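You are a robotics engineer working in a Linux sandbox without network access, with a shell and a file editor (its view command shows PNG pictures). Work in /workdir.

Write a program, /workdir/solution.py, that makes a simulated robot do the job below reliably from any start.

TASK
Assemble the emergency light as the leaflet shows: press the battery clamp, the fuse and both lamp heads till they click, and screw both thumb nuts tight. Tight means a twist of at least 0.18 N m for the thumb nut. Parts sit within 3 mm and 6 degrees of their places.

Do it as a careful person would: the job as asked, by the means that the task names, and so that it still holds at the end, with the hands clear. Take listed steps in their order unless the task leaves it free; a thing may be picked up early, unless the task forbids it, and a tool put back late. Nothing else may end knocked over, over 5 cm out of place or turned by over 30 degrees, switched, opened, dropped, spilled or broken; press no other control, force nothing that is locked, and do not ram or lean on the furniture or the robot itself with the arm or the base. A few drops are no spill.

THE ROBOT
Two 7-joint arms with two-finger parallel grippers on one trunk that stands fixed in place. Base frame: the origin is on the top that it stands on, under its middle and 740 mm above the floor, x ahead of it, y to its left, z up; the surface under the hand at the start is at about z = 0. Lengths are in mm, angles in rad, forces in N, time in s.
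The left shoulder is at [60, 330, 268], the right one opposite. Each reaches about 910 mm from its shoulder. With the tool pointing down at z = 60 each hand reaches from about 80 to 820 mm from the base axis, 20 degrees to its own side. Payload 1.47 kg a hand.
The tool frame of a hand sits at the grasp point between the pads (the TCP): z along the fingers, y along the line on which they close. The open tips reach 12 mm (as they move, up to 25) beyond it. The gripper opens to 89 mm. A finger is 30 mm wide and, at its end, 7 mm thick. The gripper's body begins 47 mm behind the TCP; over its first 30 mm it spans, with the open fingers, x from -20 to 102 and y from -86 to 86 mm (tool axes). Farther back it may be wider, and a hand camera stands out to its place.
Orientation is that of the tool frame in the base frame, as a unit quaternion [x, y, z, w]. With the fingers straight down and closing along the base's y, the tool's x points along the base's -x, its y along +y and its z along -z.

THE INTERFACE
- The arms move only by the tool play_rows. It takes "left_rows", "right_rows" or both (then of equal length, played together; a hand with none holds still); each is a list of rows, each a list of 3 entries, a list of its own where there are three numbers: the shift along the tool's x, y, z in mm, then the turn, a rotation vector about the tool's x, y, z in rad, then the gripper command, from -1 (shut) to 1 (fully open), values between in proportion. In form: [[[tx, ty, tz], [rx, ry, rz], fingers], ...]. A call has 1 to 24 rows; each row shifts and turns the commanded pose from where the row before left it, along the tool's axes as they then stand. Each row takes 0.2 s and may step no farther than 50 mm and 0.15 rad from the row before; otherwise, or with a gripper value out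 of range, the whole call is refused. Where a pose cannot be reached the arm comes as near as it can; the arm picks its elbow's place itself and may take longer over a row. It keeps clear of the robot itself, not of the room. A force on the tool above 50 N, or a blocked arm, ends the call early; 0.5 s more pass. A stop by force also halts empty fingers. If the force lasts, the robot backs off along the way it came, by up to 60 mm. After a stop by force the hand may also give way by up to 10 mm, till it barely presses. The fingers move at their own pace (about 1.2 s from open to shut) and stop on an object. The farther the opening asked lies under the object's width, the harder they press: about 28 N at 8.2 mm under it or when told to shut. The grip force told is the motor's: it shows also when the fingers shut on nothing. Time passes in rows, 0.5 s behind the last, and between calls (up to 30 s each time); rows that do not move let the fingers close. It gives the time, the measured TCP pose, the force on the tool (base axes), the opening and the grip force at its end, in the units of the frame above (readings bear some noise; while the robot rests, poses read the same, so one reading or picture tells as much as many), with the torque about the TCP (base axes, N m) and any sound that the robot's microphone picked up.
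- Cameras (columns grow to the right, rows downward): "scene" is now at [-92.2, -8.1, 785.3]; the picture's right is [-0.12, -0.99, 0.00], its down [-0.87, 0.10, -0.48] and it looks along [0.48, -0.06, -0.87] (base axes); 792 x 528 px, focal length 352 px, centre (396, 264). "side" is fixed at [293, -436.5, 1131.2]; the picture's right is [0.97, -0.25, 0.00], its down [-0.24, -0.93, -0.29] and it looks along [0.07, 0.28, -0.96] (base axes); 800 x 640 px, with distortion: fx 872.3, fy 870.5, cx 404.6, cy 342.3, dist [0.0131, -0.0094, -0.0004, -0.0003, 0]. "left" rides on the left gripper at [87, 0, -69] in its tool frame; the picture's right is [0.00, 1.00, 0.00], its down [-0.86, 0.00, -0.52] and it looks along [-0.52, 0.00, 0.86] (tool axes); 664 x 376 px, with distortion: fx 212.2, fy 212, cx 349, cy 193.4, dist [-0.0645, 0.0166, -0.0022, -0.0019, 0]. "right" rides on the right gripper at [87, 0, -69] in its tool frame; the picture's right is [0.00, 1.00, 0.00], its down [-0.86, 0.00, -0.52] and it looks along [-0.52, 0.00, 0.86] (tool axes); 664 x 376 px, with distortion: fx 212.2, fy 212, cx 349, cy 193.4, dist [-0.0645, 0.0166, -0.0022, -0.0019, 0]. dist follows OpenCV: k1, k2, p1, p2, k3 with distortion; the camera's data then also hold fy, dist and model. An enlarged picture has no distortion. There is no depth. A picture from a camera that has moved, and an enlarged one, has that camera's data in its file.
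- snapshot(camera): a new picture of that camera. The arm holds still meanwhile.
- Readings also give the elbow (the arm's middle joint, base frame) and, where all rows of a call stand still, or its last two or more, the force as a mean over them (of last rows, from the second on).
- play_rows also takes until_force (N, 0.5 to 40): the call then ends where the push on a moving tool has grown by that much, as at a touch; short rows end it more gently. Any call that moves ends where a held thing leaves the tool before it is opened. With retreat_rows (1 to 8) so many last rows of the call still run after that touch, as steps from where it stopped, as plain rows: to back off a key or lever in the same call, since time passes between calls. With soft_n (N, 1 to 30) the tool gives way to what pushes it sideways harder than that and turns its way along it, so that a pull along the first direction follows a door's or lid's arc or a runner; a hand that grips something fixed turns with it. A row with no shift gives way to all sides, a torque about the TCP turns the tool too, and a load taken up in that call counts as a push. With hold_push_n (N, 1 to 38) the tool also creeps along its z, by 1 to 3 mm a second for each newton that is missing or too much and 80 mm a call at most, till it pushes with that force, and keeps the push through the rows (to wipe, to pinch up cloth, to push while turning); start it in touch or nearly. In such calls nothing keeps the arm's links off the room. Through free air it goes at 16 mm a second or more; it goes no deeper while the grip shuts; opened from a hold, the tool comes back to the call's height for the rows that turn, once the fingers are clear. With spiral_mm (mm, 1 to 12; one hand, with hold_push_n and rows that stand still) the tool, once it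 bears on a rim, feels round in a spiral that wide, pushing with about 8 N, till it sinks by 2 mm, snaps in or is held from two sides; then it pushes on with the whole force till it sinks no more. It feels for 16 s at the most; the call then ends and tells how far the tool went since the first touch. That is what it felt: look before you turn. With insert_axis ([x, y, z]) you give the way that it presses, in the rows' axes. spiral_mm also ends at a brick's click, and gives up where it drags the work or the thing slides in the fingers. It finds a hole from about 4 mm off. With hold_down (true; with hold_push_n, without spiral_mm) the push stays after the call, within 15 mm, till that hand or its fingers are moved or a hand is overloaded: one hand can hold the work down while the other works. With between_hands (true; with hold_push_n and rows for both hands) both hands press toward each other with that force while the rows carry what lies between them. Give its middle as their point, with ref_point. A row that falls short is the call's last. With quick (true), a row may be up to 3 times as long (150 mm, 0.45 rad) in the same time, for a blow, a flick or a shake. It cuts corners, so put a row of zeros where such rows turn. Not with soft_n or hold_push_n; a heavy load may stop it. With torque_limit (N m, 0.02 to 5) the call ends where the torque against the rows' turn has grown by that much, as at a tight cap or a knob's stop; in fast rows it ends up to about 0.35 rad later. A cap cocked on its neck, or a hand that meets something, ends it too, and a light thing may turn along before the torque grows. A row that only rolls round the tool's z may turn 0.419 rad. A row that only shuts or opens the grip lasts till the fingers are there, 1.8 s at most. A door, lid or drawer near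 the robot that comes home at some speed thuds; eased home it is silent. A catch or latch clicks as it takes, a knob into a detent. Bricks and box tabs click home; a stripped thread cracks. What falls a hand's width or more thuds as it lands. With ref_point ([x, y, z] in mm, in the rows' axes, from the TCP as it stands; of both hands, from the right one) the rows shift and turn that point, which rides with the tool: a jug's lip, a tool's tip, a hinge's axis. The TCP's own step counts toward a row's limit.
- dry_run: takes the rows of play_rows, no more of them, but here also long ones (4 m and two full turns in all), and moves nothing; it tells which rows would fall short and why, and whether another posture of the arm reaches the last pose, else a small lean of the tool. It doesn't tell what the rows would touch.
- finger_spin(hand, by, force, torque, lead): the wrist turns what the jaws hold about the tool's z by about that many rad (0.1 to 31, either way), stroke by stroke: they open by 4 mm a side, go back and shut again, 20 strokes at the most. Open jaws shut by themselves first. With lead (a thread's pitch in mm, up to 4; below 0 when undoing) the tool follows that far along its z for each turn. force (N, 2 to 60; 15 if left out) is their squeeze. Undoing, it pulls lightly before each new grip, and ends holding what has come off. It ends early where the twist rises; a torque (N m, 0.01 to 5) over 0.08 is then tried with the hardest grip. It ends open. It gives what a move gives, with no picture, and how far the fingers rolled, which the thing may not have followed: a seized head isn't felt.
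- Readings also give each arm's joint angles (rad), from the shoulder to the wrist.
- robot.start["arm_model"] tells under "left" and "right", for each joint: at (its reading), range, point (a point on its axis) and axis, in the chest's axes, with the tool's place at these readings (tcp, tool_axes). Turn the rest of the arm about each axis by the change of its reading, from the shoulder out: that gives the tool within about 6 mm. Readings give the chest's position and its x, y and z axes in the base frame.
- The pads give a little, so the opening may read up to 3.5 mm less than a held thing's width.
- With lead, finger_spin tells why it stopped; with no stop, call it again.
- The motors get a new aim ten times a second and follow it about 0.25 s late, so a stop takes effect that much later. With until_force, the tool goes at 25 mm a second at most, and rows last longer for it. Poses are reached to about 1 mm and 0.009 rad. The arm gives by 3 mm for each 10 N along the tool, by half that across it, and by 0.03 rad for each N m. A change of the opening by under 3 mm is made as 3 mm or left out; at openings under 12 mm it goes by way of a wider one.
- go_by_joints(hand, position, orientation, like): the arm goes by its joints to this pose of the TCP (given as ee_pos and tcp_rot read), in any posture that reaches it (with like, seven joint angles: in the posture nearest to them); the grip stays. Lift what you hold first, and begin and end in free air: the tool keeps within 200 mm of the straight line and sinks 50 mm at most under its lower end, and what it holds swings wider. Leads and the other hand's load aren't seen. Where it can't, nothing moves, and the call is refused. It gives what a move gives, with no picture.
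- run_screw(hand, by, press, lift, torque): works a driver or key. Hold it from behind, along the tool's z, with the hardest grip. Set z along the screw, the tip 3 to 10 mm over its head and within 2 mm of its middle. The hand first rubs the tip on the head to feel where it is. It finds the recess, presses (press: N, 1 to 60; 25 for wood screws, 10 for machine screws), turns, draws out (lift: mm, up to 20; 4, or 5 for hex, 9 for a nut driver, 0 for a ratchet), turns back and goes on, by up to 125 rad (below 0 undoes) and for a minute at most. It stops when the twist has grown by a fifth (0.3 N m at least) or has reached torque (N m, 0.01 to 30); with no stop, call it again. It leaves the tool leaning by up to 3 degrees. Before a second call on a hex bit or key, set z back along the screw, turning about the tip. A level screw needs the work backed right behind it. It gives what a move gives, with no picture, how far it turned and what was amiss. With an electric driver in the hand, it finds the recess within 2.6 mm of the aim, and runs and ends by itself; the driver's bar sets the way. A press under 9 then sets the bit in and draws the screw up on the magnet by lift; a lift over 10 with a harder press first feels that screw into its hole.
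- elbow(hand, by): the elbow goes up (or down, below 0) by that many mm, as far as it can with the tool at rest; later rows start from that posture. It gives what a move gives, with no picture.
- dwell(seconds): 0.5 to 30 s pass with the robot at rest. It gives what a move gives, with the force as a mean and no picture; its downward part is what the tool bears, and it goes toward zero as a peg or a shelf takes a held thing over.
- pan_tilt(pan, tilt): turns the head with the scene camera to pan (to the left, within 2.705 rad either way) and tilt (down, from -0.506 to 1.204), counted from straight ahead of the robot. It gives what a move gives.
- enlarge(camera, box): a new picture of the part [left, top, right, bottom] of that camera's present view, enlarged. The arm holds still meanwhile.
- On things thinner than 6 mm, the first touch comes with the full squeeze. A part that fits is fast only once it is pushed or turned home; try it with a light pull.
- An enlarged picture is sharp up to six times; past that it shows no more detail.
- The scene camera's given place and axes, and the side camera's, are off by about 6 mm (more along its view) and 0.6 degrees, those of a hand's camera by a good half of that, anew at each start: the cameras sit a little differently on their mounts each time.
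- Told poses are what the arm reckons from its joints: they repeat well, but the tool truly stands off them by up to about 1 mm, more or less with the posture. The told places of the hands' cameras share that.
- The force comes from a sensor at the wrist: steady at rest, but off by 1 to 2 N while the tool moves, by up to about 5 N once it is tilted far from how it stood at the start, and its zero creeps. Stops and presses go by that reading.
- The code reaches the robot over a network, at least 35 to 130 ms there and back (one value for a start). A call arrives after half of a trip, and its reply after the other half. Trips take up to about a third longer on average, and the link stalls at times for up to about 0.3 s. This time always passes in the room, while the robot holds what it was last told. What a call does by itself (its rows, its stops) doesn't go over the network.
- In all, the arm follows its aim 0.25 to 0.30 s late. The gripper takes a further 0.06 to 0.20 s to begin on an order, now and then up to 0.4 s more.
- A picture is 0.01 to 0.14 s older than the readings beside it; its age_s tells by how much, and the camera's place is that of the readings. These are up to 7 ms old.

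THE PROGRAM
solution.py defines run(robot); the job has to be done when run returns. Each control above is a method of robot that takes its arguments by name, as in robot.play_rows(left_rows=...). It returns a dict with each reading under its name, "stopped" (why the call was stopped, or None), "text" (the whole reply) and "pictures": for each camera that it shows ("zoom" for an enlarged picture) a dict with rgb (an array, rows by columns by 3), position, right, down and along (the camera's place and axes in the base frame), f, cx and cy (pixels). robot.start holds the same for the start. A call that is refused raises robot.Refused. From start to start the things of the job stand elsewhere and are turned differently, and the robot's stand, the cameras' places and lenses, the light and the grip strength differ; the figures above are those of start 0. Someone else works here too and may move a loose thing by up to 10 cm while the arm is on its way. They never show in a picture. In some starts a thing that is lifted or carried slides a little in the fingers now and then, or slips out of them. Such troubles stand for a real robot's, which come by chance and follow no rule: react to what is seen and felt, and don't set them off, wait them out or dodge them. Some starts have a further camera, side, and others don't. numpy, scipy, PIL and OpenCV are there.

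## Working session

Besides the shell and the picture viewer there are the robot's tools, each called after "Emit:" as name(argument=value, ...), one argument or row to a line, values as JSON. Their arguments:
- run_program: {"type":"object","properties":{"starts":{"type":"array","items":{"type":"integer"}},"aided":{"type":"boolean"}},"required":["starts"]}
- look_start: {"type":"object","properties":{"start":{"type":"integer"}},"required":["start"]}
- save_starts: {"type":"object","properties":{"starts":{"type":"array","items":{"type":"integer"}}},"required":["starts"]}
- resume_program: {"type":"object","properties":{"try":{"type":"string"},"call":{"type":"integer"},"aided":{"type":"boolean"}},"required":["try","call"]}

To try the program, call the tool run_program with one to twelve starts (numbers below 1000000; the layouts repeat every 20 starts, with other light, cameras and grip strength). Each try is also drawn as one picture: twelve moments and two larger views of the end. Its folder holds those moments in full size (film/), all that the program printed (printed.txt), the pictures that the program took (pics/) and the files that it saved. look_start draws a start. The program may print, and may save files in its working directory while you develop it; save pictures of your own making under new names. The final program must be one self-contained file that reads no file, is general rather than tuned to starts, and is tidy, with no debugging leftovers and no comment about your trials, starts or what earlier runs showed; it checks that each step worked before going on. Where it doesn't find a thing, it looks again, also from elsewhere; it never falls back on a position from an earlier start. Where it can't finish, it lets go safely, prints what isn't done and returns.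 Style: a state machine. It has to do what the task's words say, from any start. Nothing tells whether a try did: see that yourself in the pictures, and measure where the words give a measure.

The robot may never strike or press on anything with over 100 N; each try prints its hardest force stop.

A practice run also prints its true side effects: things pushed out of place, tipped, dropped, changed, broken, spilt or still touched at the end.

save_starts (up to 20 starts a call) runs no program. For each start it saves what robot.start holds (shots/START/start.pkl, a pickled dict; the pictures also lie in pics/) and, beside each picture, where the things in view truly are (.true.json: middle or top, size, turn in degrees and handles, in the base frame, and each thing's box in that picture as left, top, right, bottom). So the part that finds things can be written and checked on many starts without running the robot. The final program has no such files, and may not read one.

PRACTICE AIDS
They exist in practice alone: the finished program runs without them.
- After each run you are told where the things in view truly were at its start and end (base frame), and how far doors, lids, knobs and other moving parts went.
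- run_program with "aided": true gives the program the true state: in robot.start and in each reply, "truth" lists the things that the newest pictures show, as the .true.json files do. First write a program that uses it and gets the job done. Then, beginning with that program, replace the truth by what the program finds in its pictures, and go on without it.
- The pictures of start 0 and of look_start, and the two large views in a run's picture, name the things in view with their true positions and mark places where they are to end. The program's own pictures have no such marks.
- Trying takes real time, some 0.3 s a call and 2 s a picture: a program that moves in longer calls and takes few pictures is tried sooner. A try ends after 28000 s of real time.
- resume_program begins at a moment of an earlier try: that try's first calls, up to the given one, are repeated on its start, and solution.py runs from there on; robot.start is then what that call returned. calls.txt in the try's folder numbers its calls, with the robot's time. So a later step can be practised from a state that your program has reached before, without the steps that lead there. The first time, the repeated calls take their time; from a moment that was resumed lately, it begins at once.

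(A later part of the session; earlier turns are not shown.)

```bash
cd /workdir; python3 -c "
import numpy, scipy, cv2, PIL; print(numpy.__version__, scipy.__version__, cv2.__version__, PIL.__version__)
import json,glob,pickle
for s in range(20):
    d={}
    st=pickle.load(open(f'shots/{s}/start.pkl','rb'))
    for f in glob.glob(f'shots/{s}/pics/*.true.json'):
        for t in json.load(open(f))['things']:
            d[(t['name'],tuple(t['centre']))]=t
    print('== ',s, list(st['pictures']), st['left_ee_pos'], st['right_ee_pos'], st['head pan, tilt'], st['pictures']['scene']['position'], st['arm_model']['left']['point'][0],st['chest position'])
    for k in sorted(d):
        t=d[k]; print('   ',t['name'],t['centre'],t['size'],t['yaw'],t['tilt'])
"; which gcc g++ cc; python3 -c "import torch" ; python3 -c "import matplotlib"; python3 -c "import numba"; python3 -c "import mujoco"
```

```text
2.3.5 1.16.1 4.12.0 12.3.0
==  0 ['scene', 'right', 'left', 'side'] [462.3, 26.6, 266.4] [211.5, -581.8, 290.2] [-0.119, 1.065] [-92.2  -8.1 785.3] [60.0, 330.0, 0.0] [0.1, 0.1, 268.0]
    backup battery [317.0, -316.0, 26.0] [56.0, 24.0, 44.0] -95.0 0
    battery clamp [311.0, -393.0, 20.0] [16.0, 33.0, 32.0] -95.0 0
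    blade fuse [238.0, -355.0, 14.0] [19.0, 5.0, 20.0] -95.0 0
    charger board [325.0, -227.0, 18.0] [56.0, 50.0, 28.0] -95.0 0
    emergency light housing [453.0, 46.0, 37.0] [310.0, 90.0, 74.0] -90.0 0
    emergency light leaflet [585.0, -344.0, 133.0] [420.0, 193.0, 265.0] -90.0 0
    lamp head [396.0, -313.0, 33.0] [52.0, 52.0, 57.0] -95.0 0
    lamp head [403.0, -228.0, 33.0] [52.0, 52.0, 57.0] -95.0 0
    light cover [348.0, 282.0, 18.0] [317.0, 97.0, 35.0] 1.0 0
    light parts tray [323.0, -302.0, 10.0] [260.0, 240.0, 19.0] -95.0 0
    test plunger [389.0, -393.0, 29.0] [12.0, 12.0, 48.0] -95.0 0
    thumb nut [245.0, -280.0, 11.0] [26.0, 26.0, 14.0] -95.0 0
    thumb nut [251.0, -210.0, 11.0] [26.0, 26.0, 14.0] -95.0 0
==  1 ['scene', 'right', 'left', 'side'] [450.5, 105.2, 268.0] [425.5, -382.1, 271.8] [0.077, 1.005] [-86.7   5.6 787.9] [60.0, 330.0, 0.0] [0.1, -0.1, 268.1]
    backup battery [362.0, -310.0, 26.0] [56.0, 24.0, 44.0] -98.0 0
    battery clamp [351.0, -386.0, 20.0] [16.0, 33.0, 32.0] -98.0 0
    blade fuse [281.0, -345.0, 14.0] [19.0, 5.0, 20.0] -98.0 0
    charger board [374.0, -221.0, 18.0] [56.0, 50.0, 28.0] -98.0 0
    emergency light housing [496.0, 26.0, 37.0] [310.0, 90.0, 74.0] -89.0 0
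    emergency light leaflet [630.0, -373.0, 133.0] [420.0, 193.0, 265.0] -91.0 0
    lamp head [440.0, -311.0, 33.0] [52.0, 52.0, 57.0] -98.0 0
    lamp head [452.0, -227.0, 33.0] [52.0, 52.0, 57.0] -98.0 0
    light cover [383.0, 265.0, 18.0] [317.0, 97.0, 35.0] -5.0 0
    light parts tray [369.0, -296.0, 10.0] [260.0, 240.0, 19.0] -98.0 0
    test plunger [429.0, -390.0, 29.0] [12.0, 12.0, 48.0] -98.0 0
    thumb nut [292.0, -270.0, 11.0] [26.0, 26.0, 14.0] -98.0 0
    thumb nut [301.0, -201.0, 11.0] [26.0, 26.0, 14.0] -98.0 0
==  2 ['scene', 'right', 'left', 'side'] [370.7, 125.8, 318.0] [409.9, -213.7, 315.3] [0.019, 1.009] [-87.8   1.4 789.2] [60.0, 330.0, 0.0] [-0.2, 0.0, 268.2]
    backup battery [374.0, -268.0, 26.0] [56.0, 24.0, 44.0] -91.0 0
    battery clamp [372.0, -345.0, 20.0] [16.0, 33.0, 32.0] -91.0 0
    blade fuse [298.0, -311.0, 14.0] [19.0, 5.0, 20.0] -91.0 0
    charger board [375.0, -178.0, 18.0] [56.0, 50.0, 28.0] -91.0 0
    emergency light housing [490.0, 79.0, 37.0] [310.0, 90.0, 74.0] -70.0 0
    emergency light leaflet [628.0, -336.0, 133.0] [420.0, 193.0, 265.0] -88.0 0
    lamp head [452.0, -259.0, 33.0] [52.0, 52.0, 57.0] -91.0 0
    lamp head [453.0, -174.0, 33.0] [52.0, 52.0, 57.0] -91.0 0
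    light cover [393.0, 348.0, 18.0] [317.0, 97.0, 35.0] 11.0 0
    light parts tray [379.0, -253.0, 10.0] [260.0, 240.0, 19.0] -91.0 0
    test plunger [451.0, -339.0, 29.0] [12.0, 12.0, 48.0] -91.0 0
    thumb nut [299.0, -236.0, 11.0] [26.0, 26.0, 14.0] -91.0 0
    thumb nut [300.0, -166.0, 11.0] [26.0, 26.0, 14.0] -91.0 0
==  3 ['scene', 'right', 'left', 'side'] [447.3, 118.7, 287.3] [415.8, -203.5, 319.8] [0.202, 1.007] [-89.1  14.5 789.4] [60.0, 330.0, 0.0] [0.1, -0.1, 268.0]
    backup battery [361.0, -259.0, 26.0] [56.0, 24.0, 44.0] -96.0 0
    battery clamp [352.0, -335.0, 20.0] [16.0, 33.0, 32.0] -96.0 0
    blade fuse [281.0, -295.0, 14.0] [19.0, 5.0, 20.0] -96.0 0
    charger board [371.0, -169.0, 18.0] [56.0, 50.0, 28.0] -96.0 0
    emergency light housing [498.0, 77.0, 37.0] [310.0, 90.0, 74.0] -96.0 0
    emergency light leaflet [623.0, -314.0, 133.0] [420.0, 193.0, 265.0] -91.0 0
    lamp head [439.0, -258.0, 33.0] [52.0, 52.0, 57.0] -96.0 0
    lamp head [449.0, -173.0, 33.0] [52.0, 52.0, 57.0] -96.0 0
    light cover [400.0, 349.0, 18.0] [317.0, 97.0, 35.0] 6.0 0
    light parts tray [367.0, -245.0, 10.0] [260.0, 240.0, 19.0] -96.0 0
    test plunger [430.0, -337.0, 29.0] [12.0, 12.0, 48.0] -96.0 0
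    thumb nut [289.0, -221.0, 11.0] [26.0, 26.0, 14.0] -96.0 0
    thumb nut [297.0, -151.0, 11.0] [26.0, 26.0, 14.0] -96.0 0
==  4 ['scene', 'right', 'left', 'side'] [446.5, 123.6, 285.2] [394.8, -241.5, 340.7] [0.101, 0.998] [-87.5   7.4 789.9] [60.0, 330.0, 0.0] [-0.2, -0.1, 267.8]
    backup battery [365.0, -270.0, 26.0] [56.0, 24.0, 44.0] -97.0 0
    battery clamp [355.0, -346.0, 20.0] [16.0, 33.0, 32.0] -97.0 0
    blade fuse [285.0, -305.0, 14.0] [19.0, 5.0, 20.0] -97.0 0
    charger board [377.0, -180.0, 18.0] [56.0, 50.0, 28.0] -97.0 0
    emergency light housing [506.0, 73.0, 37.0] [310.0, 90.0, 74.0] -96.0 0
    emergency light leaflet [634.0, -330.0, 133.0] [420.0, 193.0, 265.0] -90.0 0
    lamp head [444.0, -270.0, 33.0] [52.0, 52.0, 57.0] -97.0 0
    lamp head [455.0, -185.0, 33.0] [52.0, 52.0, 57.0] -97.0 0
    light cover [387.0, 333.0, 18.0] [317.0, 97.0, 35.0] 11.0 0
    light parts tray [372.0, -256.0, 10.0] [260.0, 240.0, 19.0] -97.0 0
    test plunger [434.0, -349.0, 29.0] [12.0, 12.0, 48.0] -97.0 0
    thumb nut [295.0, -230.0, 11.0] [26.0, 26.0, 14.0] -97.0 0
    thumb nut [304.0, -161.0, 11.0] [26.0, 26.0, 14.0] -97.0 0
==  5 ['scene', 'right', 'left', 'side'] [438.1, 150.7, 293.4] [405.1, -223.1, 282.5] [0.066, 0.977] [-85.8   4.9 791.5] [60.0, 330.0, 0.0] [-0.1, -0.1, 268.0]
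    backup battery [369.0, -266.0, 26.0] [56.0, 24.0, 44.0] -94.0 0
    battery clamp [364.0, -342.0, 20.0] [16.0, 33.0, 32.0] -94.0 0
    blade fuse [291.0, -305.0, 14.0] [19.0, 5.0, 20.0] -94.0 0
    charger board [375.0, -176.0, 18.0] [56.0, 50.0, 28.0] -94.0 0
    emergency light housing [496.0, 66.0, 37.0] [310.0, 90.0, 74.0] -83.0 0
    emergency light leaflet [622.0, -320.0, 133.0] [420.0, 193.0, 265.0] -90.0 0
    lamp head [447.0, -261.0, 33.0] [52.0, 52.0, 57.0] -94.0 0
    lamp head [453.0, -176.0, 33.0] [52.0, 52.0, 57.0] -94.0 0
    light cover [409.0, 320.0, 18.0] [317.0, 97.0, 35.0] -3.0 0
    light parts tray [375.0, -251.0, 10.0] [260.0, 240.0, 19.0] -94.0 0
    test plunger [442.0, -341.0, 29.0] [12.0, 12.0, 48.0] -94.0 0
    thumb nut [296.0, -231.0, 11.0] [26.0, 26.0, 14.0] -94.0 0
    thumb nut [301.0, -161.0, 11.0] [26.0, 26.0, 14.0] -94.0 0
==  6 ['scene', 'right', 'left', 'side'] [384.1, 73.2, 320.9] [346.6, -182.0, 359.0] [0.072, 1.009] [-88.    5.2 789.2] [60.0, 330.0, 0.0] [-0.1, 0.1, 267.9]
    backup battery [385.0, -255.0, 26.0] [56.0, 24.0, 44.0] -90.0 0
    battery clamp [385.0, -332.0, 20.0] [16.0, 33.0, 32.0] -90.0 0
    blade fuse [310.0, -300.0, 14.0] [19.0, 5.0, 20.0] -90.0 0
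    charger board [385.0, -165.0, 18.0] [56.0, 50.0, 28.0] -90.0 0
    emergency light housing [505.0, 79.0, 37.0] [310.0, 90.0, 74.0] -94.0 0
    emergency light leaflet [622.0, -320.0, 133.0] [420.0, 193.0, 265.0] -90.0 0
    lamp head [463.0, -245.0, 33.0] [52.0, 52.0, 57.0] -90.0 0
    lamp head [463.0, -160.0, 33.0] [52.0, 52.0, 57.0] -90.0 0
    light cover [385.0, 342.0, 18.0] [317.0, 97.0, 35.0] 9.0 0
    light parts tray [390.0, -240.0, 10.0] [260.0, 240.0, 19.0] -90.0 0
    test plunger [463.0, -325.0, 29.0] [12.0, 12.0, 48.0] -90.0 0
    thumb nut [310.0, -225.0, 11.0] [26.0, 26.0, 14.0] -90.0 0
    thumb nut [310.0, -155.0, 11.0] [26.0, 26.0, 14.0] -90.0 0
==  7 ['scene', 'right', 'left', 'side'] [390.1, 33.4, 280.1] [425.2, -413.6, 330.6] [-0.056, 1.014] [-88.2  -4.1 788.9] [60.0, 330.0, 0.0] [-0.0, 0.1, 268.1]
    backup battery [363.0, -350.0, 26.0] [56.0, 24.0, 44.0] -92.0 0
    battery clamp [360.0, -427.0, 20.0] [16.0, 33.0, 32.0] -92.0 0
    blade fuse [286.0, -392.0, 14.0] [19.0, 5.0, 20.0] -92.0 0
    charger board [367.0, -260.0, 18.0] [56.0, 50.0, 28.0] -92.0 0
    emergency light housing [491.0, -13.0, 37.0] [310.0, 90.0, 74.0] -98.0 0
    emergency light leaflet [611.0, -447.0, 133.0] [420.0, 193.0, 265.0] -91.0 0
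    lamp head [441.0, -344.0, 33.0] [52.0, 52.0, 57.0] -92.0 0
    lamp head [445.0, -259.0, 33.0] [52.0, 52.0, 57.0] -92.0 0
    light cover [385.0, 253.0, 18.0] [317.0, 97.0, 35.0] -16.0 0
    light parts tray [368.0, -336.0, 10.0] [260.0, 240.0, 19.0] -92.0 0
    test plunger [438.0, -424.0, 29.0] [12.0, 12.0, 48.0] -92.0 0
    thumb nut [289.0, -317.0, 11.0] [26.0, 26.0, 14.0] -92.0 0
    thumb nut [292.0, -247.0, 11.0] [26.0, 26.0, 14.0] -92.0 0
==  8 ['scene', 'right', 'left', 'side'] [441.6, 137.5, 266.7] [380.7, -263.7, 360.3] [0.007, 1.012] [-8.800e+01  5.000e-01  7.889e+02] [60.0, 330.0, 0.0] [-0.0, -0.0, 268.0]
    backup battery [371.0, -263.0, 26.0] [56.0, 24.0, 44.0] -90.0 0
    battery clamp [371.0, -340.0, 20.0] [16.0, 33.0, 32.0] -90.0 0
    blade fuse [296.0, -308.0, 14.0] [19.0, 5.0, 20.0] -90.0 0
    charger board [370.0, -173.0, 18.0] [56.0, 50.0, 28.0] -90.0 0
    emergency light housing [495.0, 69.0, 37.0] [310.0, 90.0, 74.0] -95.0 0
    emergency light leaflet [628.0, -327.0, 133.0] [420.0, 193.0, 265.0] -91.0 0
    lamp head [448.0, -167.0, 33.0] [52.0, 52.0, 57.0] -90.0 0
    lamp head [449.0, -252.0, 33.0] [52.0, 52.0, 57.0] -90.0 0
    light cover [388.0, 332.0, 18.0] [317.0, 97.0, 35.0] 4.0 0
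    light parts tray [376.0, -248.0, 10.0] [260.0, 240.0, 19.0] -90.0 0
    test plunger [449.0, -332.0, 29.0] [12.0, 12.0, 48.0] -90.0 0
    thumb nut [295.0, -163.0, 11.0] [26.0, 26.0, 14.0] -90.0 0
    thumb nut [296.0, -233.0, 11.0] [26.0, 26.0, 14.0] -90.0 0
==  9 ['scene', 'right', 'left', 'side'] [370.4, 127.8, 318.0] [409.4, -216.4, 250.6] [0.182, 0.977] [-86.8  13.4 791.6] [60.0, 330.0, 0.0] [0.0, 0.0, 268.1]
    backup battery [385.0, -255.0, 26.0] [56.0, 24.0, 44.0] -90.0 0
    battery clamp [385.0, -332.0, 20.0] [16.0, 33.0, 32.0] -90.0 0
    blade fuse [310.0, -300.0, 14.0] [19.0, 5.0, 20.0] -90.0 0
    charger board [385.0, -165.0, 18.0] [56.0, 50.0, 28.0] -90.0 0
    emergency light housing [482.0, 71.0, 37.0] [310.0, 90.0, 74.0] -91.0 0
    emergency light leaflet [626.0, -323.0, 133.0] [420.0, 193.0, 265.0] -90.0 0
    lamp head [463.0, -245.0, 33.0] [52.0, 52.0, 57.0] -90.0 0
    lamp head [463.0, -160.0, 33.0] [52.0, 52.0, 57.0] -90.0 0
    light cover [405.0, 349.0, 18.0] [317.0, 97.0, 35.0] 4.0 0
    light parts tray [390.0, -240.0, 10.0] [260.0, 240.0, 19.0] -90.0 0
    test plunger [463.0, -325.0, 29.0] [12.0, 12.0, 48.0] -90.0 0
    thumb nut [310.0, -225.0, 11.0] [26.0, 26.0, 14.0] -90.0 0
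    thumb nut [310.0, -155.0, 11.0] [26.0, 26.0, 14.0] -90.0 0
==  10 ['scene', 'right', 'left', 'side'] [460.7, 37.9, 230.1] [353.0, -298.9, 333.5] [-0.113, 1.031] [-89.7  -7.9 787.6] [60.0, 330.0, 0.0] [-0.1, 0.0, 268.0]
    backup battery [385.0, -305.0, 26.0] [56.0, 24.0, 44.0] -90.0 0
    battery clamp [385.0, -382.0, 20.0] [16.0, 33.0, 32.0] -90.0 0
    blade fuse [310.0, -350.0, 14.0] [19.0, 5.0, 20.0] -90.0 0
    charger board [385.0, -215.0, 18.0] [56.0, 50.0, 28.0] -90.0 0
    emergency light housing [504.0, 30.0, 37.0] [310.0, 90.0, 74.0] -96.0 0
    emergency light leaflet [631.0, -389.0, 133.0] [420.0, 193.0, 265.0] -90.0 0
    lamp head [463.0, -295.0, 33.0] [52.0, 52.0, 57.0] -90.0 0
    lamp head [463.0, -210.0, 33.0] [52.0, 52.0, 57.0] -90.0 0
    light cover [410.0, 280.0, 18.0] [317.0, 97.0, 35.0] -7.0 0
    light parts tray [390.0, -290.0, 10.0] [260.0, 240.0, 19.0] -90.0 0
    test plunger [463.0, -375.0, 29.0] [12.0, 12.0, 48.0] -90.0 0
    thumb nut [310.0, -275.0, 11.0] [26.0, 26.0, 14.0] -90.0 0
    thumb nut [310.0, -205.0, 11.0] [26.0, 26.0, 14.0] -90.0 0
==  11 ['scene', 'right', 'left', 'side'] [484.3, 89.8, 309.5] [382.4, -260.7, 327.9] [0.14, 1.005] [-88.3  10.2 789.4] [60.0, 330.0, 0.0] [0.1, -0.2, 267.9]
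    backup battery [384.0, -263.0, 26.0] [56.0, 24.0, 44.0] -90.0 0
    battery clamp [384.0, -340.0, 20.0] [16.0, 33.0, 32.0] -90.0 0
    blade fuse [309.0, -309.0, 14.0] [19.0, 5.0, 20.0] -90.0 0
    charger board [383.0, -173.0, 18.0] [56.0, 50.0, 28.0] -90.0 0
    emergency light housing [497.0, 87.0, 37.0] [310.0, 90.0, 74.0] -108.0 0
    emergency light leaflet [622.0, -320.0, 133.0] [420.0, 193.0, 265.0] -90.0 0
    lamp head [461.0, -168.0, 33.0] [52.0, 52.0, 57.0] -90.0 0
    lamp head [462.0, -253.0, 33.0] [52.0, 52.0, 57.0] -90.0 0
    light cover [390.0, 341.0, 18.0] [317.0, 97.0, 35.0] -3.0 0
    light parts tray [389.0, -248.0, 10.0] [260.0, 240.0, 19.0] -90.0 0
    test plunger [462.0, -333.0, 29.0] [12.0, 12.0, 48.0] -90.0 0
    thumb nut [308.0, -234.0, 11.0] [26.0, 26.0, 14.0] -90.0 0
    thumb nut [308.0, -164.0, 11.0] [26.0, 26.0, 14.0] -90.0 0
==  12 ['scene', 'right', 'left', 'side'] [461.1, 34.1, 230.0] [327.7, -215.8, 356.0] [-0.066, 1.061] [-91.5  -4.5 785.5] [60.0, 330.0, 0.0] [0.0, 0.1, 268.1]
    backup battery [316.0, -303.0, 26.0] [56.0, 24.0, 44.0] -92.0 0
    battery clamp [313.0, -380.0, 20.0] [16.0, 33.0, 32.0] -92.0 0
    blade fuse [240.0, -345.0, 14.0] [19.0, 5.0, 20.0] -92.0 0
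    charger board [320.0, -213.0, 18.0] [56.0, 50.0, 28.0] -92.0 0
    emergency light housing [455.0, 43.0, 37.0] [310.0, 90.0, 74.0] -78.0 0
    emergency light leaflet [581.0, -366.0, 133.0] [420.0, 193.0, 265.0] -89.0 0
    lamp head [395.0, -297.0, 33.0] [52.0, 52.0, 57.0] -92.0 0
    lamp head [399.0, -212.0, 33.0] [52.0, 52.0, 57.0] -92.0 0
    light cover [341.0, 296.0, 18.0] [317.0, 97.0, 35.0] 10.0 0
    light parts tray [322.0, -289.0, 10.0] [260.0, 240.0, 19.0] -92.0 0
    test plunger [391.0, -377.0, 29.0] [12.0, 12.0, 48.0] -92.0 0
    thumb nut [243.0, -270.0, 11.0] [26.0, 26.0, 14.0] -92.0 0
    thumb nut [246.0, -200.0, 11.0] [26.0, 26.0, 14.0] -92.0 0
==  13 ['scene', 'right', 'left', 'side'] [374.5, 111.5, 348.6] [398.4, -236.4, 278.6] [0.061, 1.009] [-87.9   4.4 789.2] [60.0, 330.0, 0.0] [-0.0, -0.0, 267.9]
    backup battery [378.0, -266.0, 26.0] [56.0, 24.0, 44.0] -87.0 0
    battery clamp [382.0, -343.0, 20.0] [16.0, 33.0, 32.0] -87.0 0
    blade fuse [306.0, -315.0, 14.0] [19.0, 5.0, 20.0] -87.0 0
    charger board [373.0, -176.0, 18.0] [56.0, 50.0, 28.0] -87.0 0
    emergency light housing [496.0, 76.0, 37.0] [310.0, 90.0, 74.0] -88.0 0
    emergency light leaflet [622.0, -320.0, 133.0] [420.0, 193.0, 265.0] -90.0 0
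    lamp head [451.0, -167.0, 33.0] [52.0, 52.0, 57.0] -87.0 0
    lamp head [455.0, -252.0, 33.0] [52.0, 52.0, 57.0] -87.0 0
    light cover [394.0, 338.0, 18.0] [317.0, 97.0, 35.0] -9.0 0
    light parts tray [382.0, -251.0, 10.0] [260.0, 240.0, 19.0] -87.0 0
    test plunger [460.0, -332.0, 29.0] [12.0, 12.0, 48.0] -87.0 0
    thumb nut [298.0, -170.0, 11.0] [26.0, 26.0, 14.0] -87.0 0
    thumb nut [301.0, -240.0, 11.0] [26.0, 26.0, 14.0] -87.0 0
==  14 ['scene', 'right', 'left', 'side'] [444.8, 127.8, 262.6] [405.9, -223.0, 296.4] [0.082, 0.984] [-86.4   6.1 790.9] [60.0, 330.0, 0.0] [-0.1, -0.1, 267.9]
    backup battery [362.0, -263.0, 26.0] [56.0, 24.0, 44.0] -84.0 0
    battery clamp [370.0, -339.0, 20.0] [16.0, 33.0, 32.0] -84.0 0
    blade fuse [292.0, -316.0, 14.0] [19.0, 5.0, 20.0] -84.0 0
    charger board [353.0, -173.0, 18.0] [56.0, 50.0, 28.0] -84.0 0
    emergency light housing [505.0, 81.0, 37.0] [310.0, 90.0, 74.0] -103.0 0
    emergency light leaflet [621.0, -321.0, 133.0] [420.0, 193.0, 265.0] -88.0 0
    lamp head [430.0, -160.0, 33.0] [52.0, 52.0, 57.0] -84.0 0
    lamp head [439.0, -245.0, 33.0] [52.0, 52.0, 57.0] -84.0 0
    light cover [392.0, 327.0, 18.0] [317.0, 97.0, 35.0] -3.0 0
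    light parts tray [366.0, -247.0, 10.0] [260.0, 240.0, 19.0] -84.0 0
    test plunger [447.0, -324.0, 29.0] [12.0, 12.0, 48.0] -84.0 0
    thumb nut [277.0, -171.0, 11.0] [26.0, 26.0, 14.0] -84.0 0
    thumb nut [285.0, -241.0, 11.0] [26.0, 26.0, 14.0] -84.0 0
==  15 ['scene', 'right', 'left', 'side'] [517.7, -20.0, 271.5] [420.4, -395.5, 259.2] [-0.157, 1.025] [-89.7 -11.1 788.1] [60.0, 330.0, 0.0] [-0.0, 0.1, 268.2]
    backup battery [365.0, -367.0, 26.0] [56.0, 24.0, 44.0] -84.0 0
    battery clamp [373.0, -444.0, 20.0] [16.0, 33.0, 32.0] -84.0 0
    blade fuse [295.0, -420.0, 14.0] [19.0, 5.0, 20.0] -84.0 0
    charger board [356.0, -278.0, 18.0] [56.0, 50.0, 28.0] -84.0 0
    emergency light housing [491.0, -15.0, 37.0] [310.0, 90.0, 74.0] -94.0 0
    emergency light leaflet [622.0, -420.0, 133.0] [420.0, 193.0, 265.0] -90.0 0
    lamp head [434.0, -265.0, 33.0] [52.0, 52.0, 57.0] -84.0 0
    lamp head [442.0, -350.0, 33.0] [52.0, 52.0, 57.0] -84.0 0
    light cover [400.0, 225.0, 18.0] [317.0, 97.0, 35.0] 4.0 0
    light parts tray [369.0, -352.0, 10.0] [260.0, 240.0, 19.0] -84.0 0
    test plunger [450.0, -429.0, 29.0] [12.0, 12.0, 48.0] -84.0 0
    thumb nut [281.0, -275.0, 11.0] [26.0, 26.0, 14.0] -84.0 0
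    thumb nut [288.0, -345.0, 11.0] [26.0, 26.0, 14.0] -84.0 0
==  16 ['scene', 'right', 'left', 'side'] [460.5, 46.2, 339.5] [213.0, -580.4, 277.5] [-0.188, 1.096] [-95.1 -12.4 783.2] [60.0, 330.0, 0.0] [0.1, -0.1, 268.0]
    backup battery [313.0, -310.0, 26.0] [56.0, 24.0, 44.0] -90.0 0
    battery clamp [314.0, -387.0, 20.0] [16.0, 33.0, 32.0] -90.0 0
    blade fuse [239.0, -356.0, 14.0] [19.0, 5.0, 20.0] -90.0 0
    charger board [313.0, -220.0, 18.0] [56.0, 50.0, 28.0] -90.0 0
    emergency light housing [448.0, 42.0, 37.0] [310.0, 90.0, 74.0] -87.0 0
    emergency light leaflet [563.0, -366.0, 133.0] [420.0, 193.0, 265.0] -90.0 0
    lamp head [391.0, -299.0, 33.0] [52.0, 52.0, 57.0] -90.0 0
    lamp head [391.0, -214.0, 33.0] [52.0, 52.0, 57.0] -90.0 0
    light cover [351.0, 277.0, 18.0] [317.0, 97.0, 35.0] 0.0 0
    light parts tray [318.0, -295.0, 10.0] [260.0, 240.0, 19.0] -90.0 0
    test plunger [392.0, -379.0, 29.0] [12.0, 12.0, 48.0] -90.0 0
    thumb nut [238.0, -281.0, 11.0] [26.0, 26.0, 14.0] -90.0 0
    thumb nut [238.0, -211.0, 11.0] [26.0, 26.0, 14.0] -90.0 0
==  17 ['scene', 'right', 'left', 'side'] [379.3, 96.3, 301.3] [390.8, -248.4, 278.3] [0.021, 1.0] [-87.2   1.6 789.8] [60.0, 330.0, 0.0] [-0.1, -0.1, 268.0]
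    backup battery [362.0, -255.0, 26.0] [56.0, 24.0, 44.0] -90.0 0
    battery clamp [362.0, -332.0, 20.0] [16.0, 33.0, 32.0] -90.0 0
    blade fuse [287.0, -299.0, 14.0] [19.0, 5.0, 20.0] -90.0 0
    charger board [363.0, -165.0, 18.0] [56.0, 50.0, 28.0] -90.0 0
    emergency light housing [499.0, 85.0, 37.0] [310.0, 90.0, 74.0] -89.0 0
    emergency light leaflet [625.0, -306.0, 133.0] [420.0, 193.0, 265.0] -90.0 0
    lamp head [440.0, -245.0, 33.0] [52.0, 52.0, 57.0] -90.0 0
    lamp head [441.0, -160.0, 33.0] [52.0, 52.0, 57.0] -90.0 0
    light cover [408.0, 349.0, 18.0] [317.0, 97.0, 35.0] -3.0 0
    light parts tray [367.0, -240.0, 10.0] [260.0, 240.0, 19.0] -90.0 0
    test plunger [440.0, -325.0, 29.0] [12.0, 12.0, 48.0] -90.0 0
    thumb nut [287.0, -224.0, 11.0] [26.0, 26.0, 14.0] -90.0 0
    thumb nut [288.0, -154.0, 11.0] [26.0, 26.0, 14.0] -90.0 0
==  18 ['scene', 'right', 'left', 'side'] [483.0, 112.9, 269.8] [484.1, -337.3, 251.5] [0.084, 0.997] [-87.2   6.1 790.1] [60.0, 330.0, 0.0] [-0.1, 0.1, 268.1]
    backup battery [385.0, -255.0, 26.0] [56.0, 24.0, 44.0] -90.0 0
    battery clamp [385.0, -332.0, 20.0] [16.0, 33.0, 32.0] -90.0 0
    blade fuse [310.0, -300.0, 14.0] [19.0, 5.0, 20.0] -90.0 0
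    charger board [385.0, -165.0, 18.0] [56.0, 50.0, 28.0] -90.0 0
    emergency light housing [493.0, 86.0, 37.0] [310.0, 90.0, 74.0] -86.0 0
    emergency light leaflet [629.0, -324.0, 133.0] [420.0, 193.0, 265.0] -90.0 0
    lamp head [463.0, -245.0, 33.0] [52.0, 52.0, 57.0] -90.0 0
    lamp head [463.0, -160.0, 33.0] [52.0, 52.0, 57.0] -90.0 0
    light cover [387.0, 341.0, 18.0] [317.0, 97.0, 35.0] -6.0 0
    light parts tray [390.0, -240.0, 10.0] [260.0, 240.0, 19.0] -90.0 0
    test plunger [463.0, -325.0, 29.0] [12.0, 12.0, 48.0] -90.0 0
    thumb nut [310.0, -225.0, 11.0] [26.0, 26.0, 14.0] -90.0 0
    thumb nut [310.0, -155.0, 11.0] [26.0, 26.0, 14.0] -90.0 0
==  19 ['scene', 'right', 'left', 'side'] [375.5, 112.5, 307.4] [417.8, -199.0, 265.8] [0.072, 0.998] [-87.3   5.2 789.9] [60.0, 330.0, 0.0] [0.1, 0.3, 268.1]
    backup battery [382.0, -264.0, 26.0] [56.0, 24.0, 44.0] -90.0 0
    battery clamp [383.0, -341.0, 20.0] [16.0, 33.0, 32.0] -90.0 0
    blade fuse [307.0, -309.0, 14.0] [19.0, 5.0, 20.0] -90.0 0
    charger board [381.0, -174.0, 18.0] [56.0, 50.0, 28.0] -90.0 0
    emergency light housing [481.0, 95.0, 37.0] [310.0, 90.0, 74.0] -97.0 0
    emergency light leaflet [629.0, -299.0, 133.0] [420.0, 193.0, 265.0] -89.0 0
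    lamp head [459.0, -168.0, 33.0] [52.0, 52.0, 57.0] -90.0 0
    lamp head [460.0, -253.0, 33.0] [52.0, 52.0, 57.0] -90.0 0
    light cover [400.0, 353.0, 18.0] [317.0, 97.0, 35.0] 6.0 0
    light parts tray [387.0, -249.0, 10.0] [260.0, 240.0, 19.0] -90.0 0
    test plunger [461.0, -333.0, 29.0] [12.0, 12.0, 48.0] -90.0 0
    thumb nut [306.0, -164.0, 11.0] [26.0, 26.0, 14.0] -90.0 0
    thumb nut [307.0, -234.0, 11.0] [26.0, 26.0, 14.0] -90.0 0which: no gcc in (/usr/local/sbin:/usr/local/bin:/usr/sbin:/usr/bin:/sbin:/bin)
which: no g++ in (/usr/local/sbin:/usr/local/bin:/usr/sbin:/usr/bin:/sbin:/bin)
which: no cc in (/usr/local/sbin:/usr/local/bin:/usr/sbin:/usr/bin:/sbin:/bin)
Traceback (most recent call last):
  File "<string>", line 1, in <module>
    import torch
ModuleNotFoundError: No module named 'torch'
Traceback (most recent call last):
  File "<string>", line 1, in <module>
    import matplotlib
ModuleNotFoundError: No module named 'matplotlib'
Traceback (most recent call last):
  File "<string>", line 1, in <module>
    import numba
ModuleNotFoundError: No module named 'numba'
```

```bash
cd /workdir; mkdir -p tmp dev; python3 -c "
from PIL import Image
ims=[Image.open(f'shots/{s}/pics/000_scene.png') for s in (2,7,11,15)]
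W=Image.new('RGB',(792*2,528*2))
for i,im in enumerate(ims): W.paste(im,((i%2)*792,(i//2)*528))
W.save('tmp/a.png')
"
```

```text
(no output)
```

View /workdir/tmp/a.png

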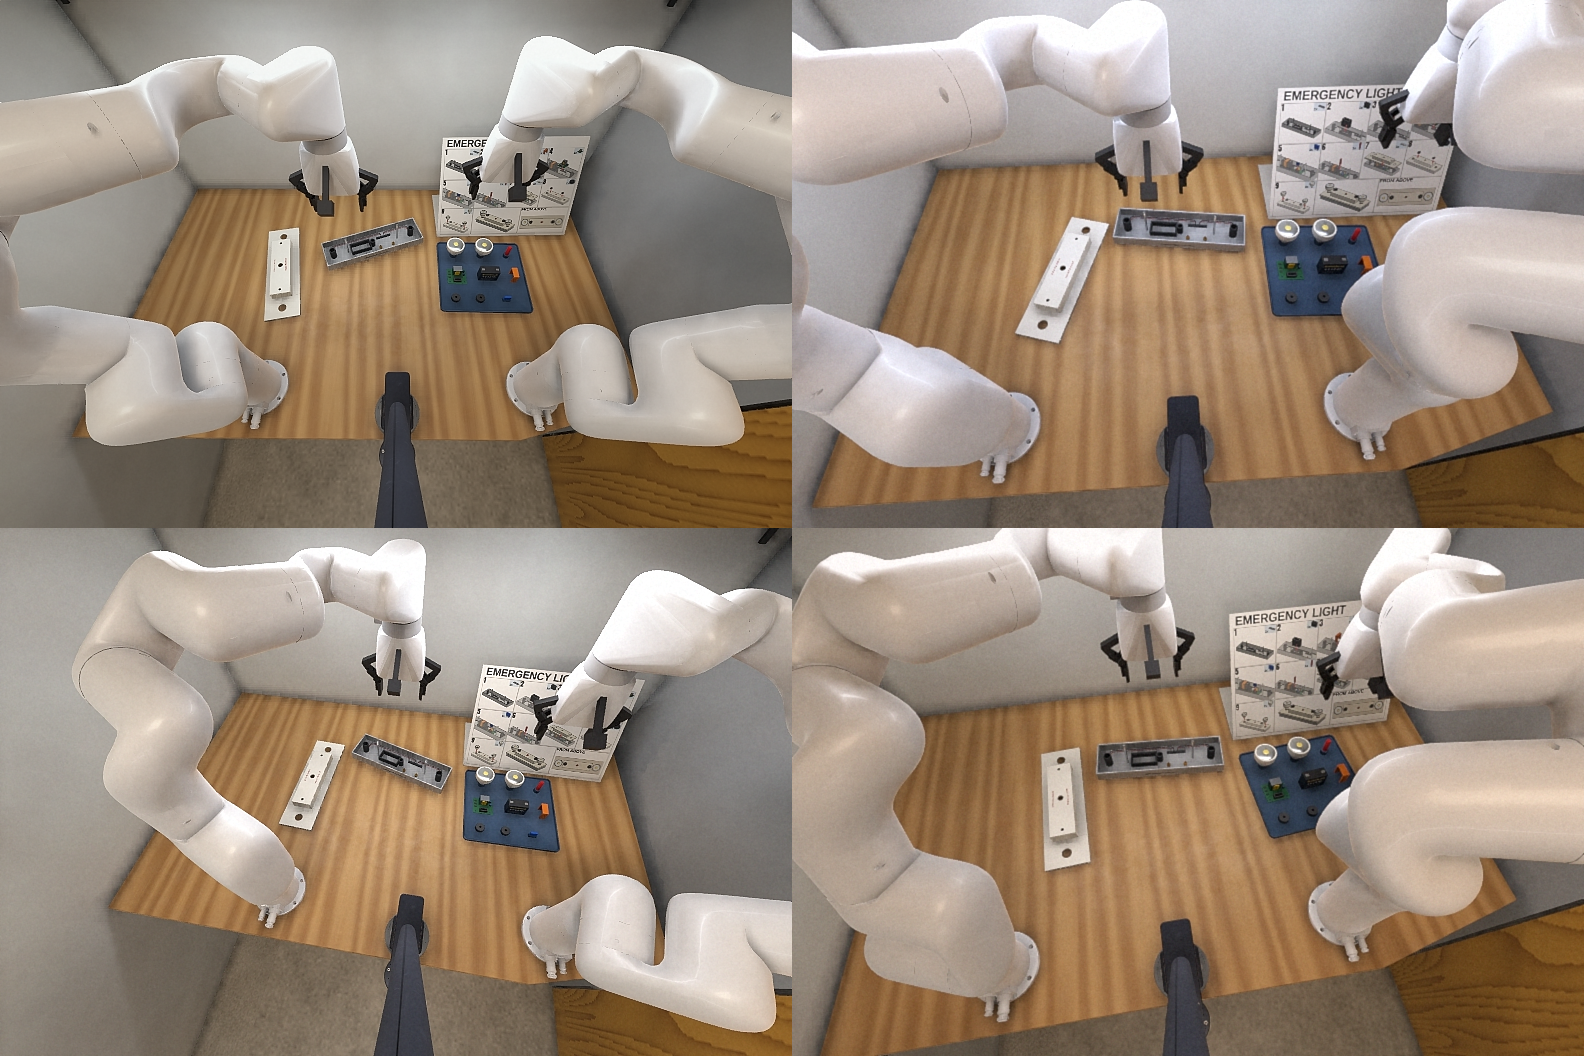

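```bash
cd /workdir; cat > dev/base.py <<'EOF'
import numpy as np, math, json, time
from scipy.spatial.transform import Rotation as Rot
import cv2
from PIL import Image

def Rz(a): return Rot.from_rotvec([0,0,a]).as_matrix()
DOWN=np.array([[-1.,0,0],[0,1,0],[0,0,-1]])
def down(yaw=0., pitch=0.):
    return Rz(yaw)@DOWN@Rot.from_rotvec([0,pitch,0]).as_matrix()
class Arm:
    def __init__(s,robot,side,ctx):
        s.r=robot; s.side=side; s.ctx=ctx; s.g=1.0
    @property
    def last(s): return s.ctx['last']
    @property
    def p(s): return np.array(s.last[s.side+'_ee_pos'],float)
    @property
    def R(s): return Rot.from_quat(s.last[s.side+'_tcp_rot']).as_matrix()
    def rows(s,p,R,g=None,step=45,ang=0.14,p0=None,R0=None):
        p0=s.p if p0 is None else p0; R0=s.R if R0 is None else R0
        g=s.g if g is None else g
        rv=Rot.from_matrix(R0.T@R).as_rotvec()
        n=max(1,int(math.ceil(np.linalg.norm(p-p0)/step)),int(math.ceil(np.linalg.norm(rv)/ang)))
        out=[]
        for i in range(n):
            Ri=R0@Rot.from_rotvec(rv*i/n).as_matrix()
            out.append([(Ri.T@(p-p0)/n).tolist(),(rv/n).tolist(),g])
        return out
    def play(s,rows,**kw):
        for i in range(0,len(rows),24):
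            r=s.r.play_rows(**{s.side+'_rows':rows[i:i+24]},**kw); s.ctx['last']=r
            if r['stopped']: print('STOP',r['stopped']); break
        return r
    def go(s,p,R=None,g=None,step=45,**kw):
        p=np.array(p,float); R=s.R if R is None else R
        if g is not None: s.g=g
        r=s.play(s.rows(p,R,step=step),**kw)
        print(s.side,'go',p.round(1),'err',(s.p-p).round(1),Rot.from_matrix(s.R@R.T).as_rotvec().round(4),'F',r[s.side+'_wrist_force'],'t',r['time_s'],'q',r[s.side+'_joint angles'])
        return r
EOF
cat dev/base.py > solution.py; cat >> solution.py <<'EOF'
def run(robot):
    ctx={'last':robot.start}
    L=Arm(robot,'left',ctx); R=Arm(robot,'right',ctx)
    r=R.go([250,-520,330],down())
    print(r['text']); print(r.keys(), list(r['pictures']))
    r=robot.enlarge(camera='scene',box=[425,130,600,245]); print(r['text'])
    for b in ([436,150,516,205],[510,150,590,205],[432,190,512,243],[500,190,580,243]):
        r=robot.enlarge(camera='scene',box=b)
    print({k:(v if k!='rgb' else v.shape) for k,v in r['pictures']['zoom'].items()})
    # hand camera facing the leaflet
    R.go([380,-336,330],down(0,0.0))
    R.go([420,-336,300],down(0,-0.45))
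    r=robot.snapshot(camera='right')
    r=robot.enlarge(camera='right',box=[180,0,520,250])
EOF
```

```text
(no output)
```

Emit:
run_program(
  starts=[2],
)

```text
start 2: the program ran to its end; ended at 6 s after 10 calls; force stops 0; side effects: pressed on wall back with the arm or base; picture: runs/002_start2/film.png
truly, at the start (base frame, mm): emergency light housing middle [490.0, 79.0, 37.0], turned -70.0 degrees; backup battery middle [374.0, -268.0, 26.0], turned -91.0 degrees; charger board middle [375.0, -178.0, 18.0], turned -91.0 degrees; test plunger middle [451.0, -339.0, 29.0], turned -91.0 degrees; light cover middle [393.0, 348.0, 18.0], turned 11.0 degrees; battery clamp middle [372.0, -345.0, 20.0], turned -91.0 degrees; blade fuse middle [298.0, -311.0, 14.0], turned -91.0 degrees; thumb nut middle [300.0, -166.0, 11.0], turned -91.0 degrees; lamp head middle [453.0, -174.0, 33.0], turned -91.0 degrees; thumb nut middle [299.0, -236.0, 11.0], turned -91.0 degrees; lamp head middle [452.0, -259.0, 33.0], turned -91.0 degrees; light parts tray middle [379.0, -253.0, 10.0], turned -91.0 degrees; emergency light leaflet middle [628.0, -336.0, 133.0], turned -88.0 degrees
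truly, at the end (base frame, mm): emergency light housing middle [490.0, 79.0, 37.0], turned -70.0 degrees; backup battery middle [374.0, -268.0, 26.0], turned -91.0 degrees; charger board middle [375.0, -178.0, 18.0], turned -91.0 degrees; test plunger middle [451.0, -339.0, 29.0], turned -91.0 degrees; light cover middle [393.0, 348.0, 18.0], turned 11.0 degrees; battery clamp middle [372.0, -345.0, 20.0], turned -91.0 degrees; blade fuse middle [298.0, -311.0, 14.0], turned -91.0 degrees; thumb nut middle [300.0, -166.0, 11.0], turned -91.0 degrees; lamp head middle [453.0, -174.0, 33.0], turned -91.0 degrees; thumb nut middle [299.0, -236.0, 11.0], turned -91.0 degrees; lamp head middle [452.0, -259.0, 33.0], turned -91.0 degrees; light parts tray middle [379.0, -253.0, 10.0], turned -91.0 degrees; emergency light leaflet middle [628.0, -336.0, 133.0], turned -88.0 degrees
os: [370.7, 125.8, 318.0]
left_tcp_rot: [0.001, 1.0, 0.0, 0.0]
left_wrist_force: [0.0, 0.2, -0.2]
left_moment: [-0.03, -0.01, -0.01]
left_finger_gap: 88.9
left_gripper_force: 0.0
left_joint angles: [1.068, -0.401, -0.398, 2.143, -0.155, 1.374, -2.414]
left_elbow: [44.1, 401.0, 557.1]
right_ee_pos: [365.5, -308.0, 327.1]
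right_tcp_rot: [0.0, 1.0, 0.003, 0.009]
right_wrist_force: [0.6, -0.3, 0.6]
right_moment: [0.04, 0.09, -0.01]
right_finger_gap: 88.9
right_gripper_force: 0.1
right_joint angles: [1.159, -0.897, -0.684, 2.265, -0.522, 1.618, -2.491]
right_elbow: [9.0, -530.0, 482.8]
right joints allow a turn about the tool's z of: [6.283, -1.396]
the right forearm leant on something, up to 257 N
chest position: [-0.2, -0.2, 268.2]
chest axes: [[1.0, -0.0001, 0.0], [0.0001, 1.0, 0.0], [0.0, 0.0, 1.0]]
head pan, tilt: [0.019, 1.009]
hardest press of base, trunk or arm so far: 257 N
stops so far: 1
stopped in row 5 (right hand): the arm was blocked (forearm on something outside); the commanded pose is now the measured one
dict_keys(['stopped', 'text', 'time_s', 'left_ee_pos', 'left_tcp_rot', 'left_wrist_force', 'left_moment', 'left_finger_gap', 'left_gripper_force', 'left_joint angles', 'left_elbow', 'right_ee_pos', 'right_tcp_rot', 'right_wrist_force', 'right_moment', 'right_finger_gap', 'right_gripper_force', 'right_joint angles', 'right_elbow', "right joints allow a turn about the tool's z of", 'the right forearm leant on something, up to 257 N', 'chest position', 'chest axes', 'head pan, tilt', 'hardest press of base, trunk or arm so far', 'stops so far', 'stopped in row 5 (right hand)', 'pictures']) []
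4.53 times; it has an f, cx and cy of its own
{'position': array([-87.8,   1.2, 789.2]), 'right': array([ 0.0184, -0.9998,  0.    ]), 'down': array([-0.8464, -0.0156, -0.5323]), 'along': array([ 0.5322,  0.0098, -0.8465]), 'f': 2972.8, 'cx': -1029.6, 'cy': 734.2, 'age_s': 0.036, 'rgb': (528, 792, 3)}
STOP stopped in row 1 (right hand): the arm was blocked (forearm on something outside); the commanded pose is now the measured one
right go [ 380. -336.  330.] err [-2.2  1.8 -1.6] [0.006 0.002 0.002] F [0.2, -0.1, 0.3] t 4.0 q [1.155, -0.881, -0.742, 2.215, -0.546, 1.642, -2.56]
STOP stopped in row 2 (right hand): the arm was blocked (forearm on something outside); the commanded pose is now the measured one
right go [ 420. -336.  300.] err [-37.8   2.2  28.8] [0.0011 0.432  0.0044] F [0.0, 0.0, 0.2] t 6.3 q [1.101, -0.846, -0.721, 2.224, -0.525, 1.599, -2.597]
```

View /workdir/runs/002_start2/film.png

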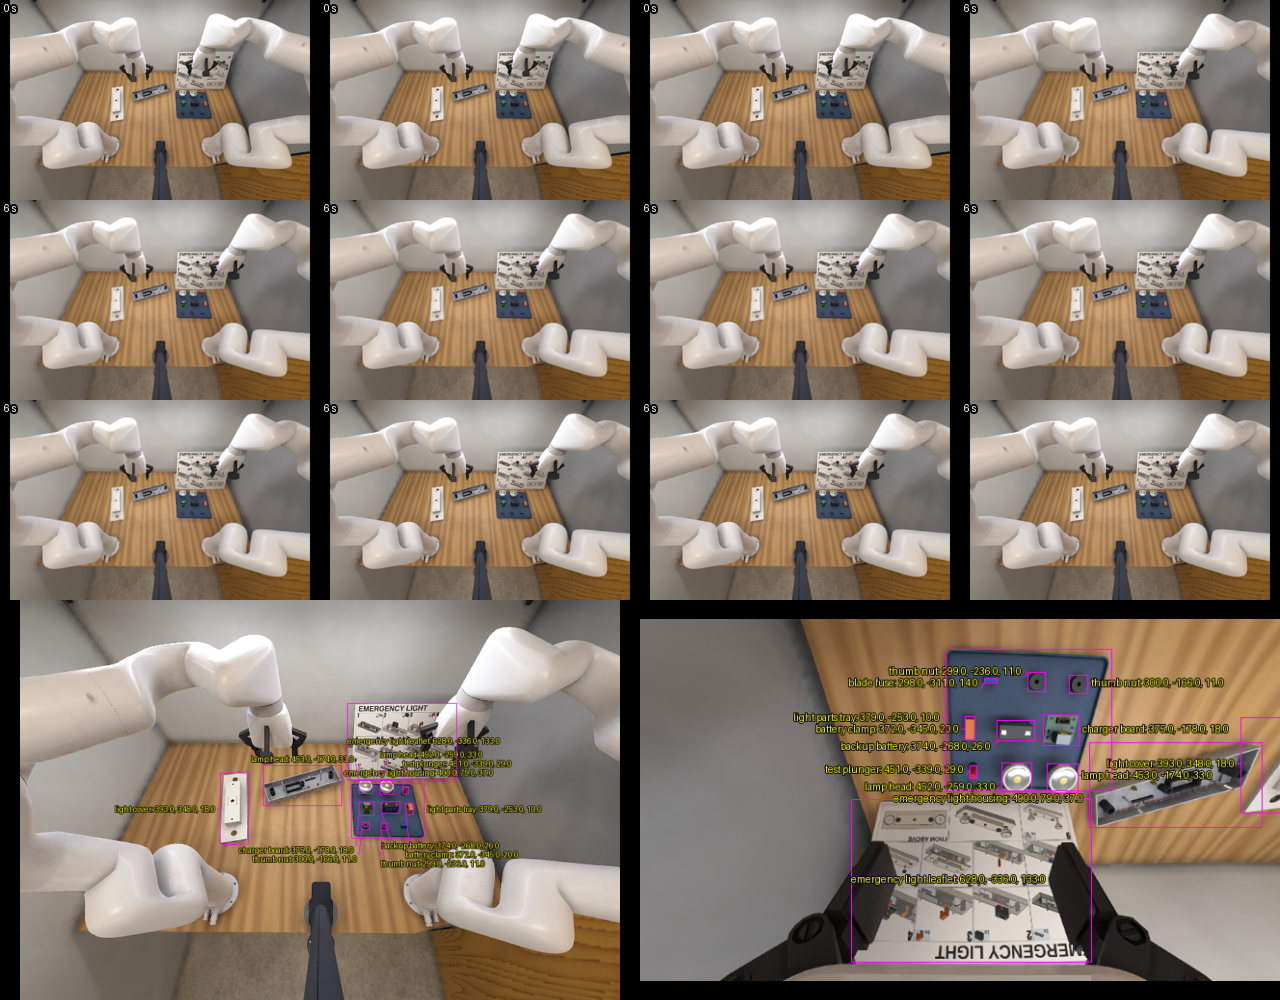

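```bash
cd /workdir; ls -R runs/002_start2 | head -70; cat runs/002_start2/calls.txt | cut -c1-300; head -20 runs/002_start2/printed.txt
```

```text
runs/002_start2:
calls.txt
film
film.png
pics
printed.txt
solution.py

runs/002_start2/film:
00_0s.png
01_0s.png
02_0s.png
03_6s.png
04_6s.png
05_6s.png
06_6s.png
07_6s.png
08_6s.png
09_6s.png
10_6s.png
11_6s.png

runs/002_start2/pics:
000_left.json
000_left.png
000_right.json
000_right.png
000_scene.json
000_scene.png
000_side.json
000_side.png
002_zoom.json
002_zoom.png
003_zoom.json
003_zoom.png
004_zoom.json
004_zoom.png
005_zoom.json
005_zoom.png
006_zoom.json
006_zoom.png
010_right.json
010_right.png
011_zoom.json
011_zoom.png
1 2.6 s play_rows
2 2.6 s enlarge
3 2.7 s enlarge
4 2.8 s enlarge
5 2.9 s enlarge
6 2.9 s enlarge
7 4.0 s play_rows
8 6.3 s play_rows
9 6.3 s snapshot
10 6.4 s enlarge
STOP stopped in row 5 (right hand): the arm was blocked (forearm on something outside); the commanded pose is now the measured one
right go [ 250. -520.  330.] err [115.5 212.   -2.9] [ 0.006 -0.018  0.   ] F [0.6, -0.3, 0.6] t 2.6 q [1.159, -0.897, -0.684, 2.265, -0.522, 1.618, -2.491]
time_s: 2.6
left_ee_pos: [370.7, 125.8, 318.0]
left_tcp_rot: [0.001, 1.0, 0.0, 0.0]
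left_wrist_force: [0.0, 0.2, -0.2]
left_moment: [-0.03, -0.01, -0.01]
left_finger_gap: 88.9
left_gripper_force: 0.0
left_joint angles: [1.068, -0.401, -0.398, 2.143, -0.155, 1.374, -2.414]
left_elbow: [44.1, 401.0, 557.1]
right_ee_pos: [365.5, -308.0, 327.1]
right_tcp_rot: [0.0, 1.0, 0.003, 0.009]
right_wrist_force: [0.6, -0.3, 0.6]
right_moment: [0.04, 0.09, -0.01]
right_finger_gap: 88.9
right_gripper_force: 0.1
right_joint angles: [1.159, -0.897, -0.684, 2.265, -0.522, 1.618, -2.491]
right_elbow: [9.0, -530.0, 482.8]
right joints allow a turn about the tool's z of: [6.283, -1.396]
```

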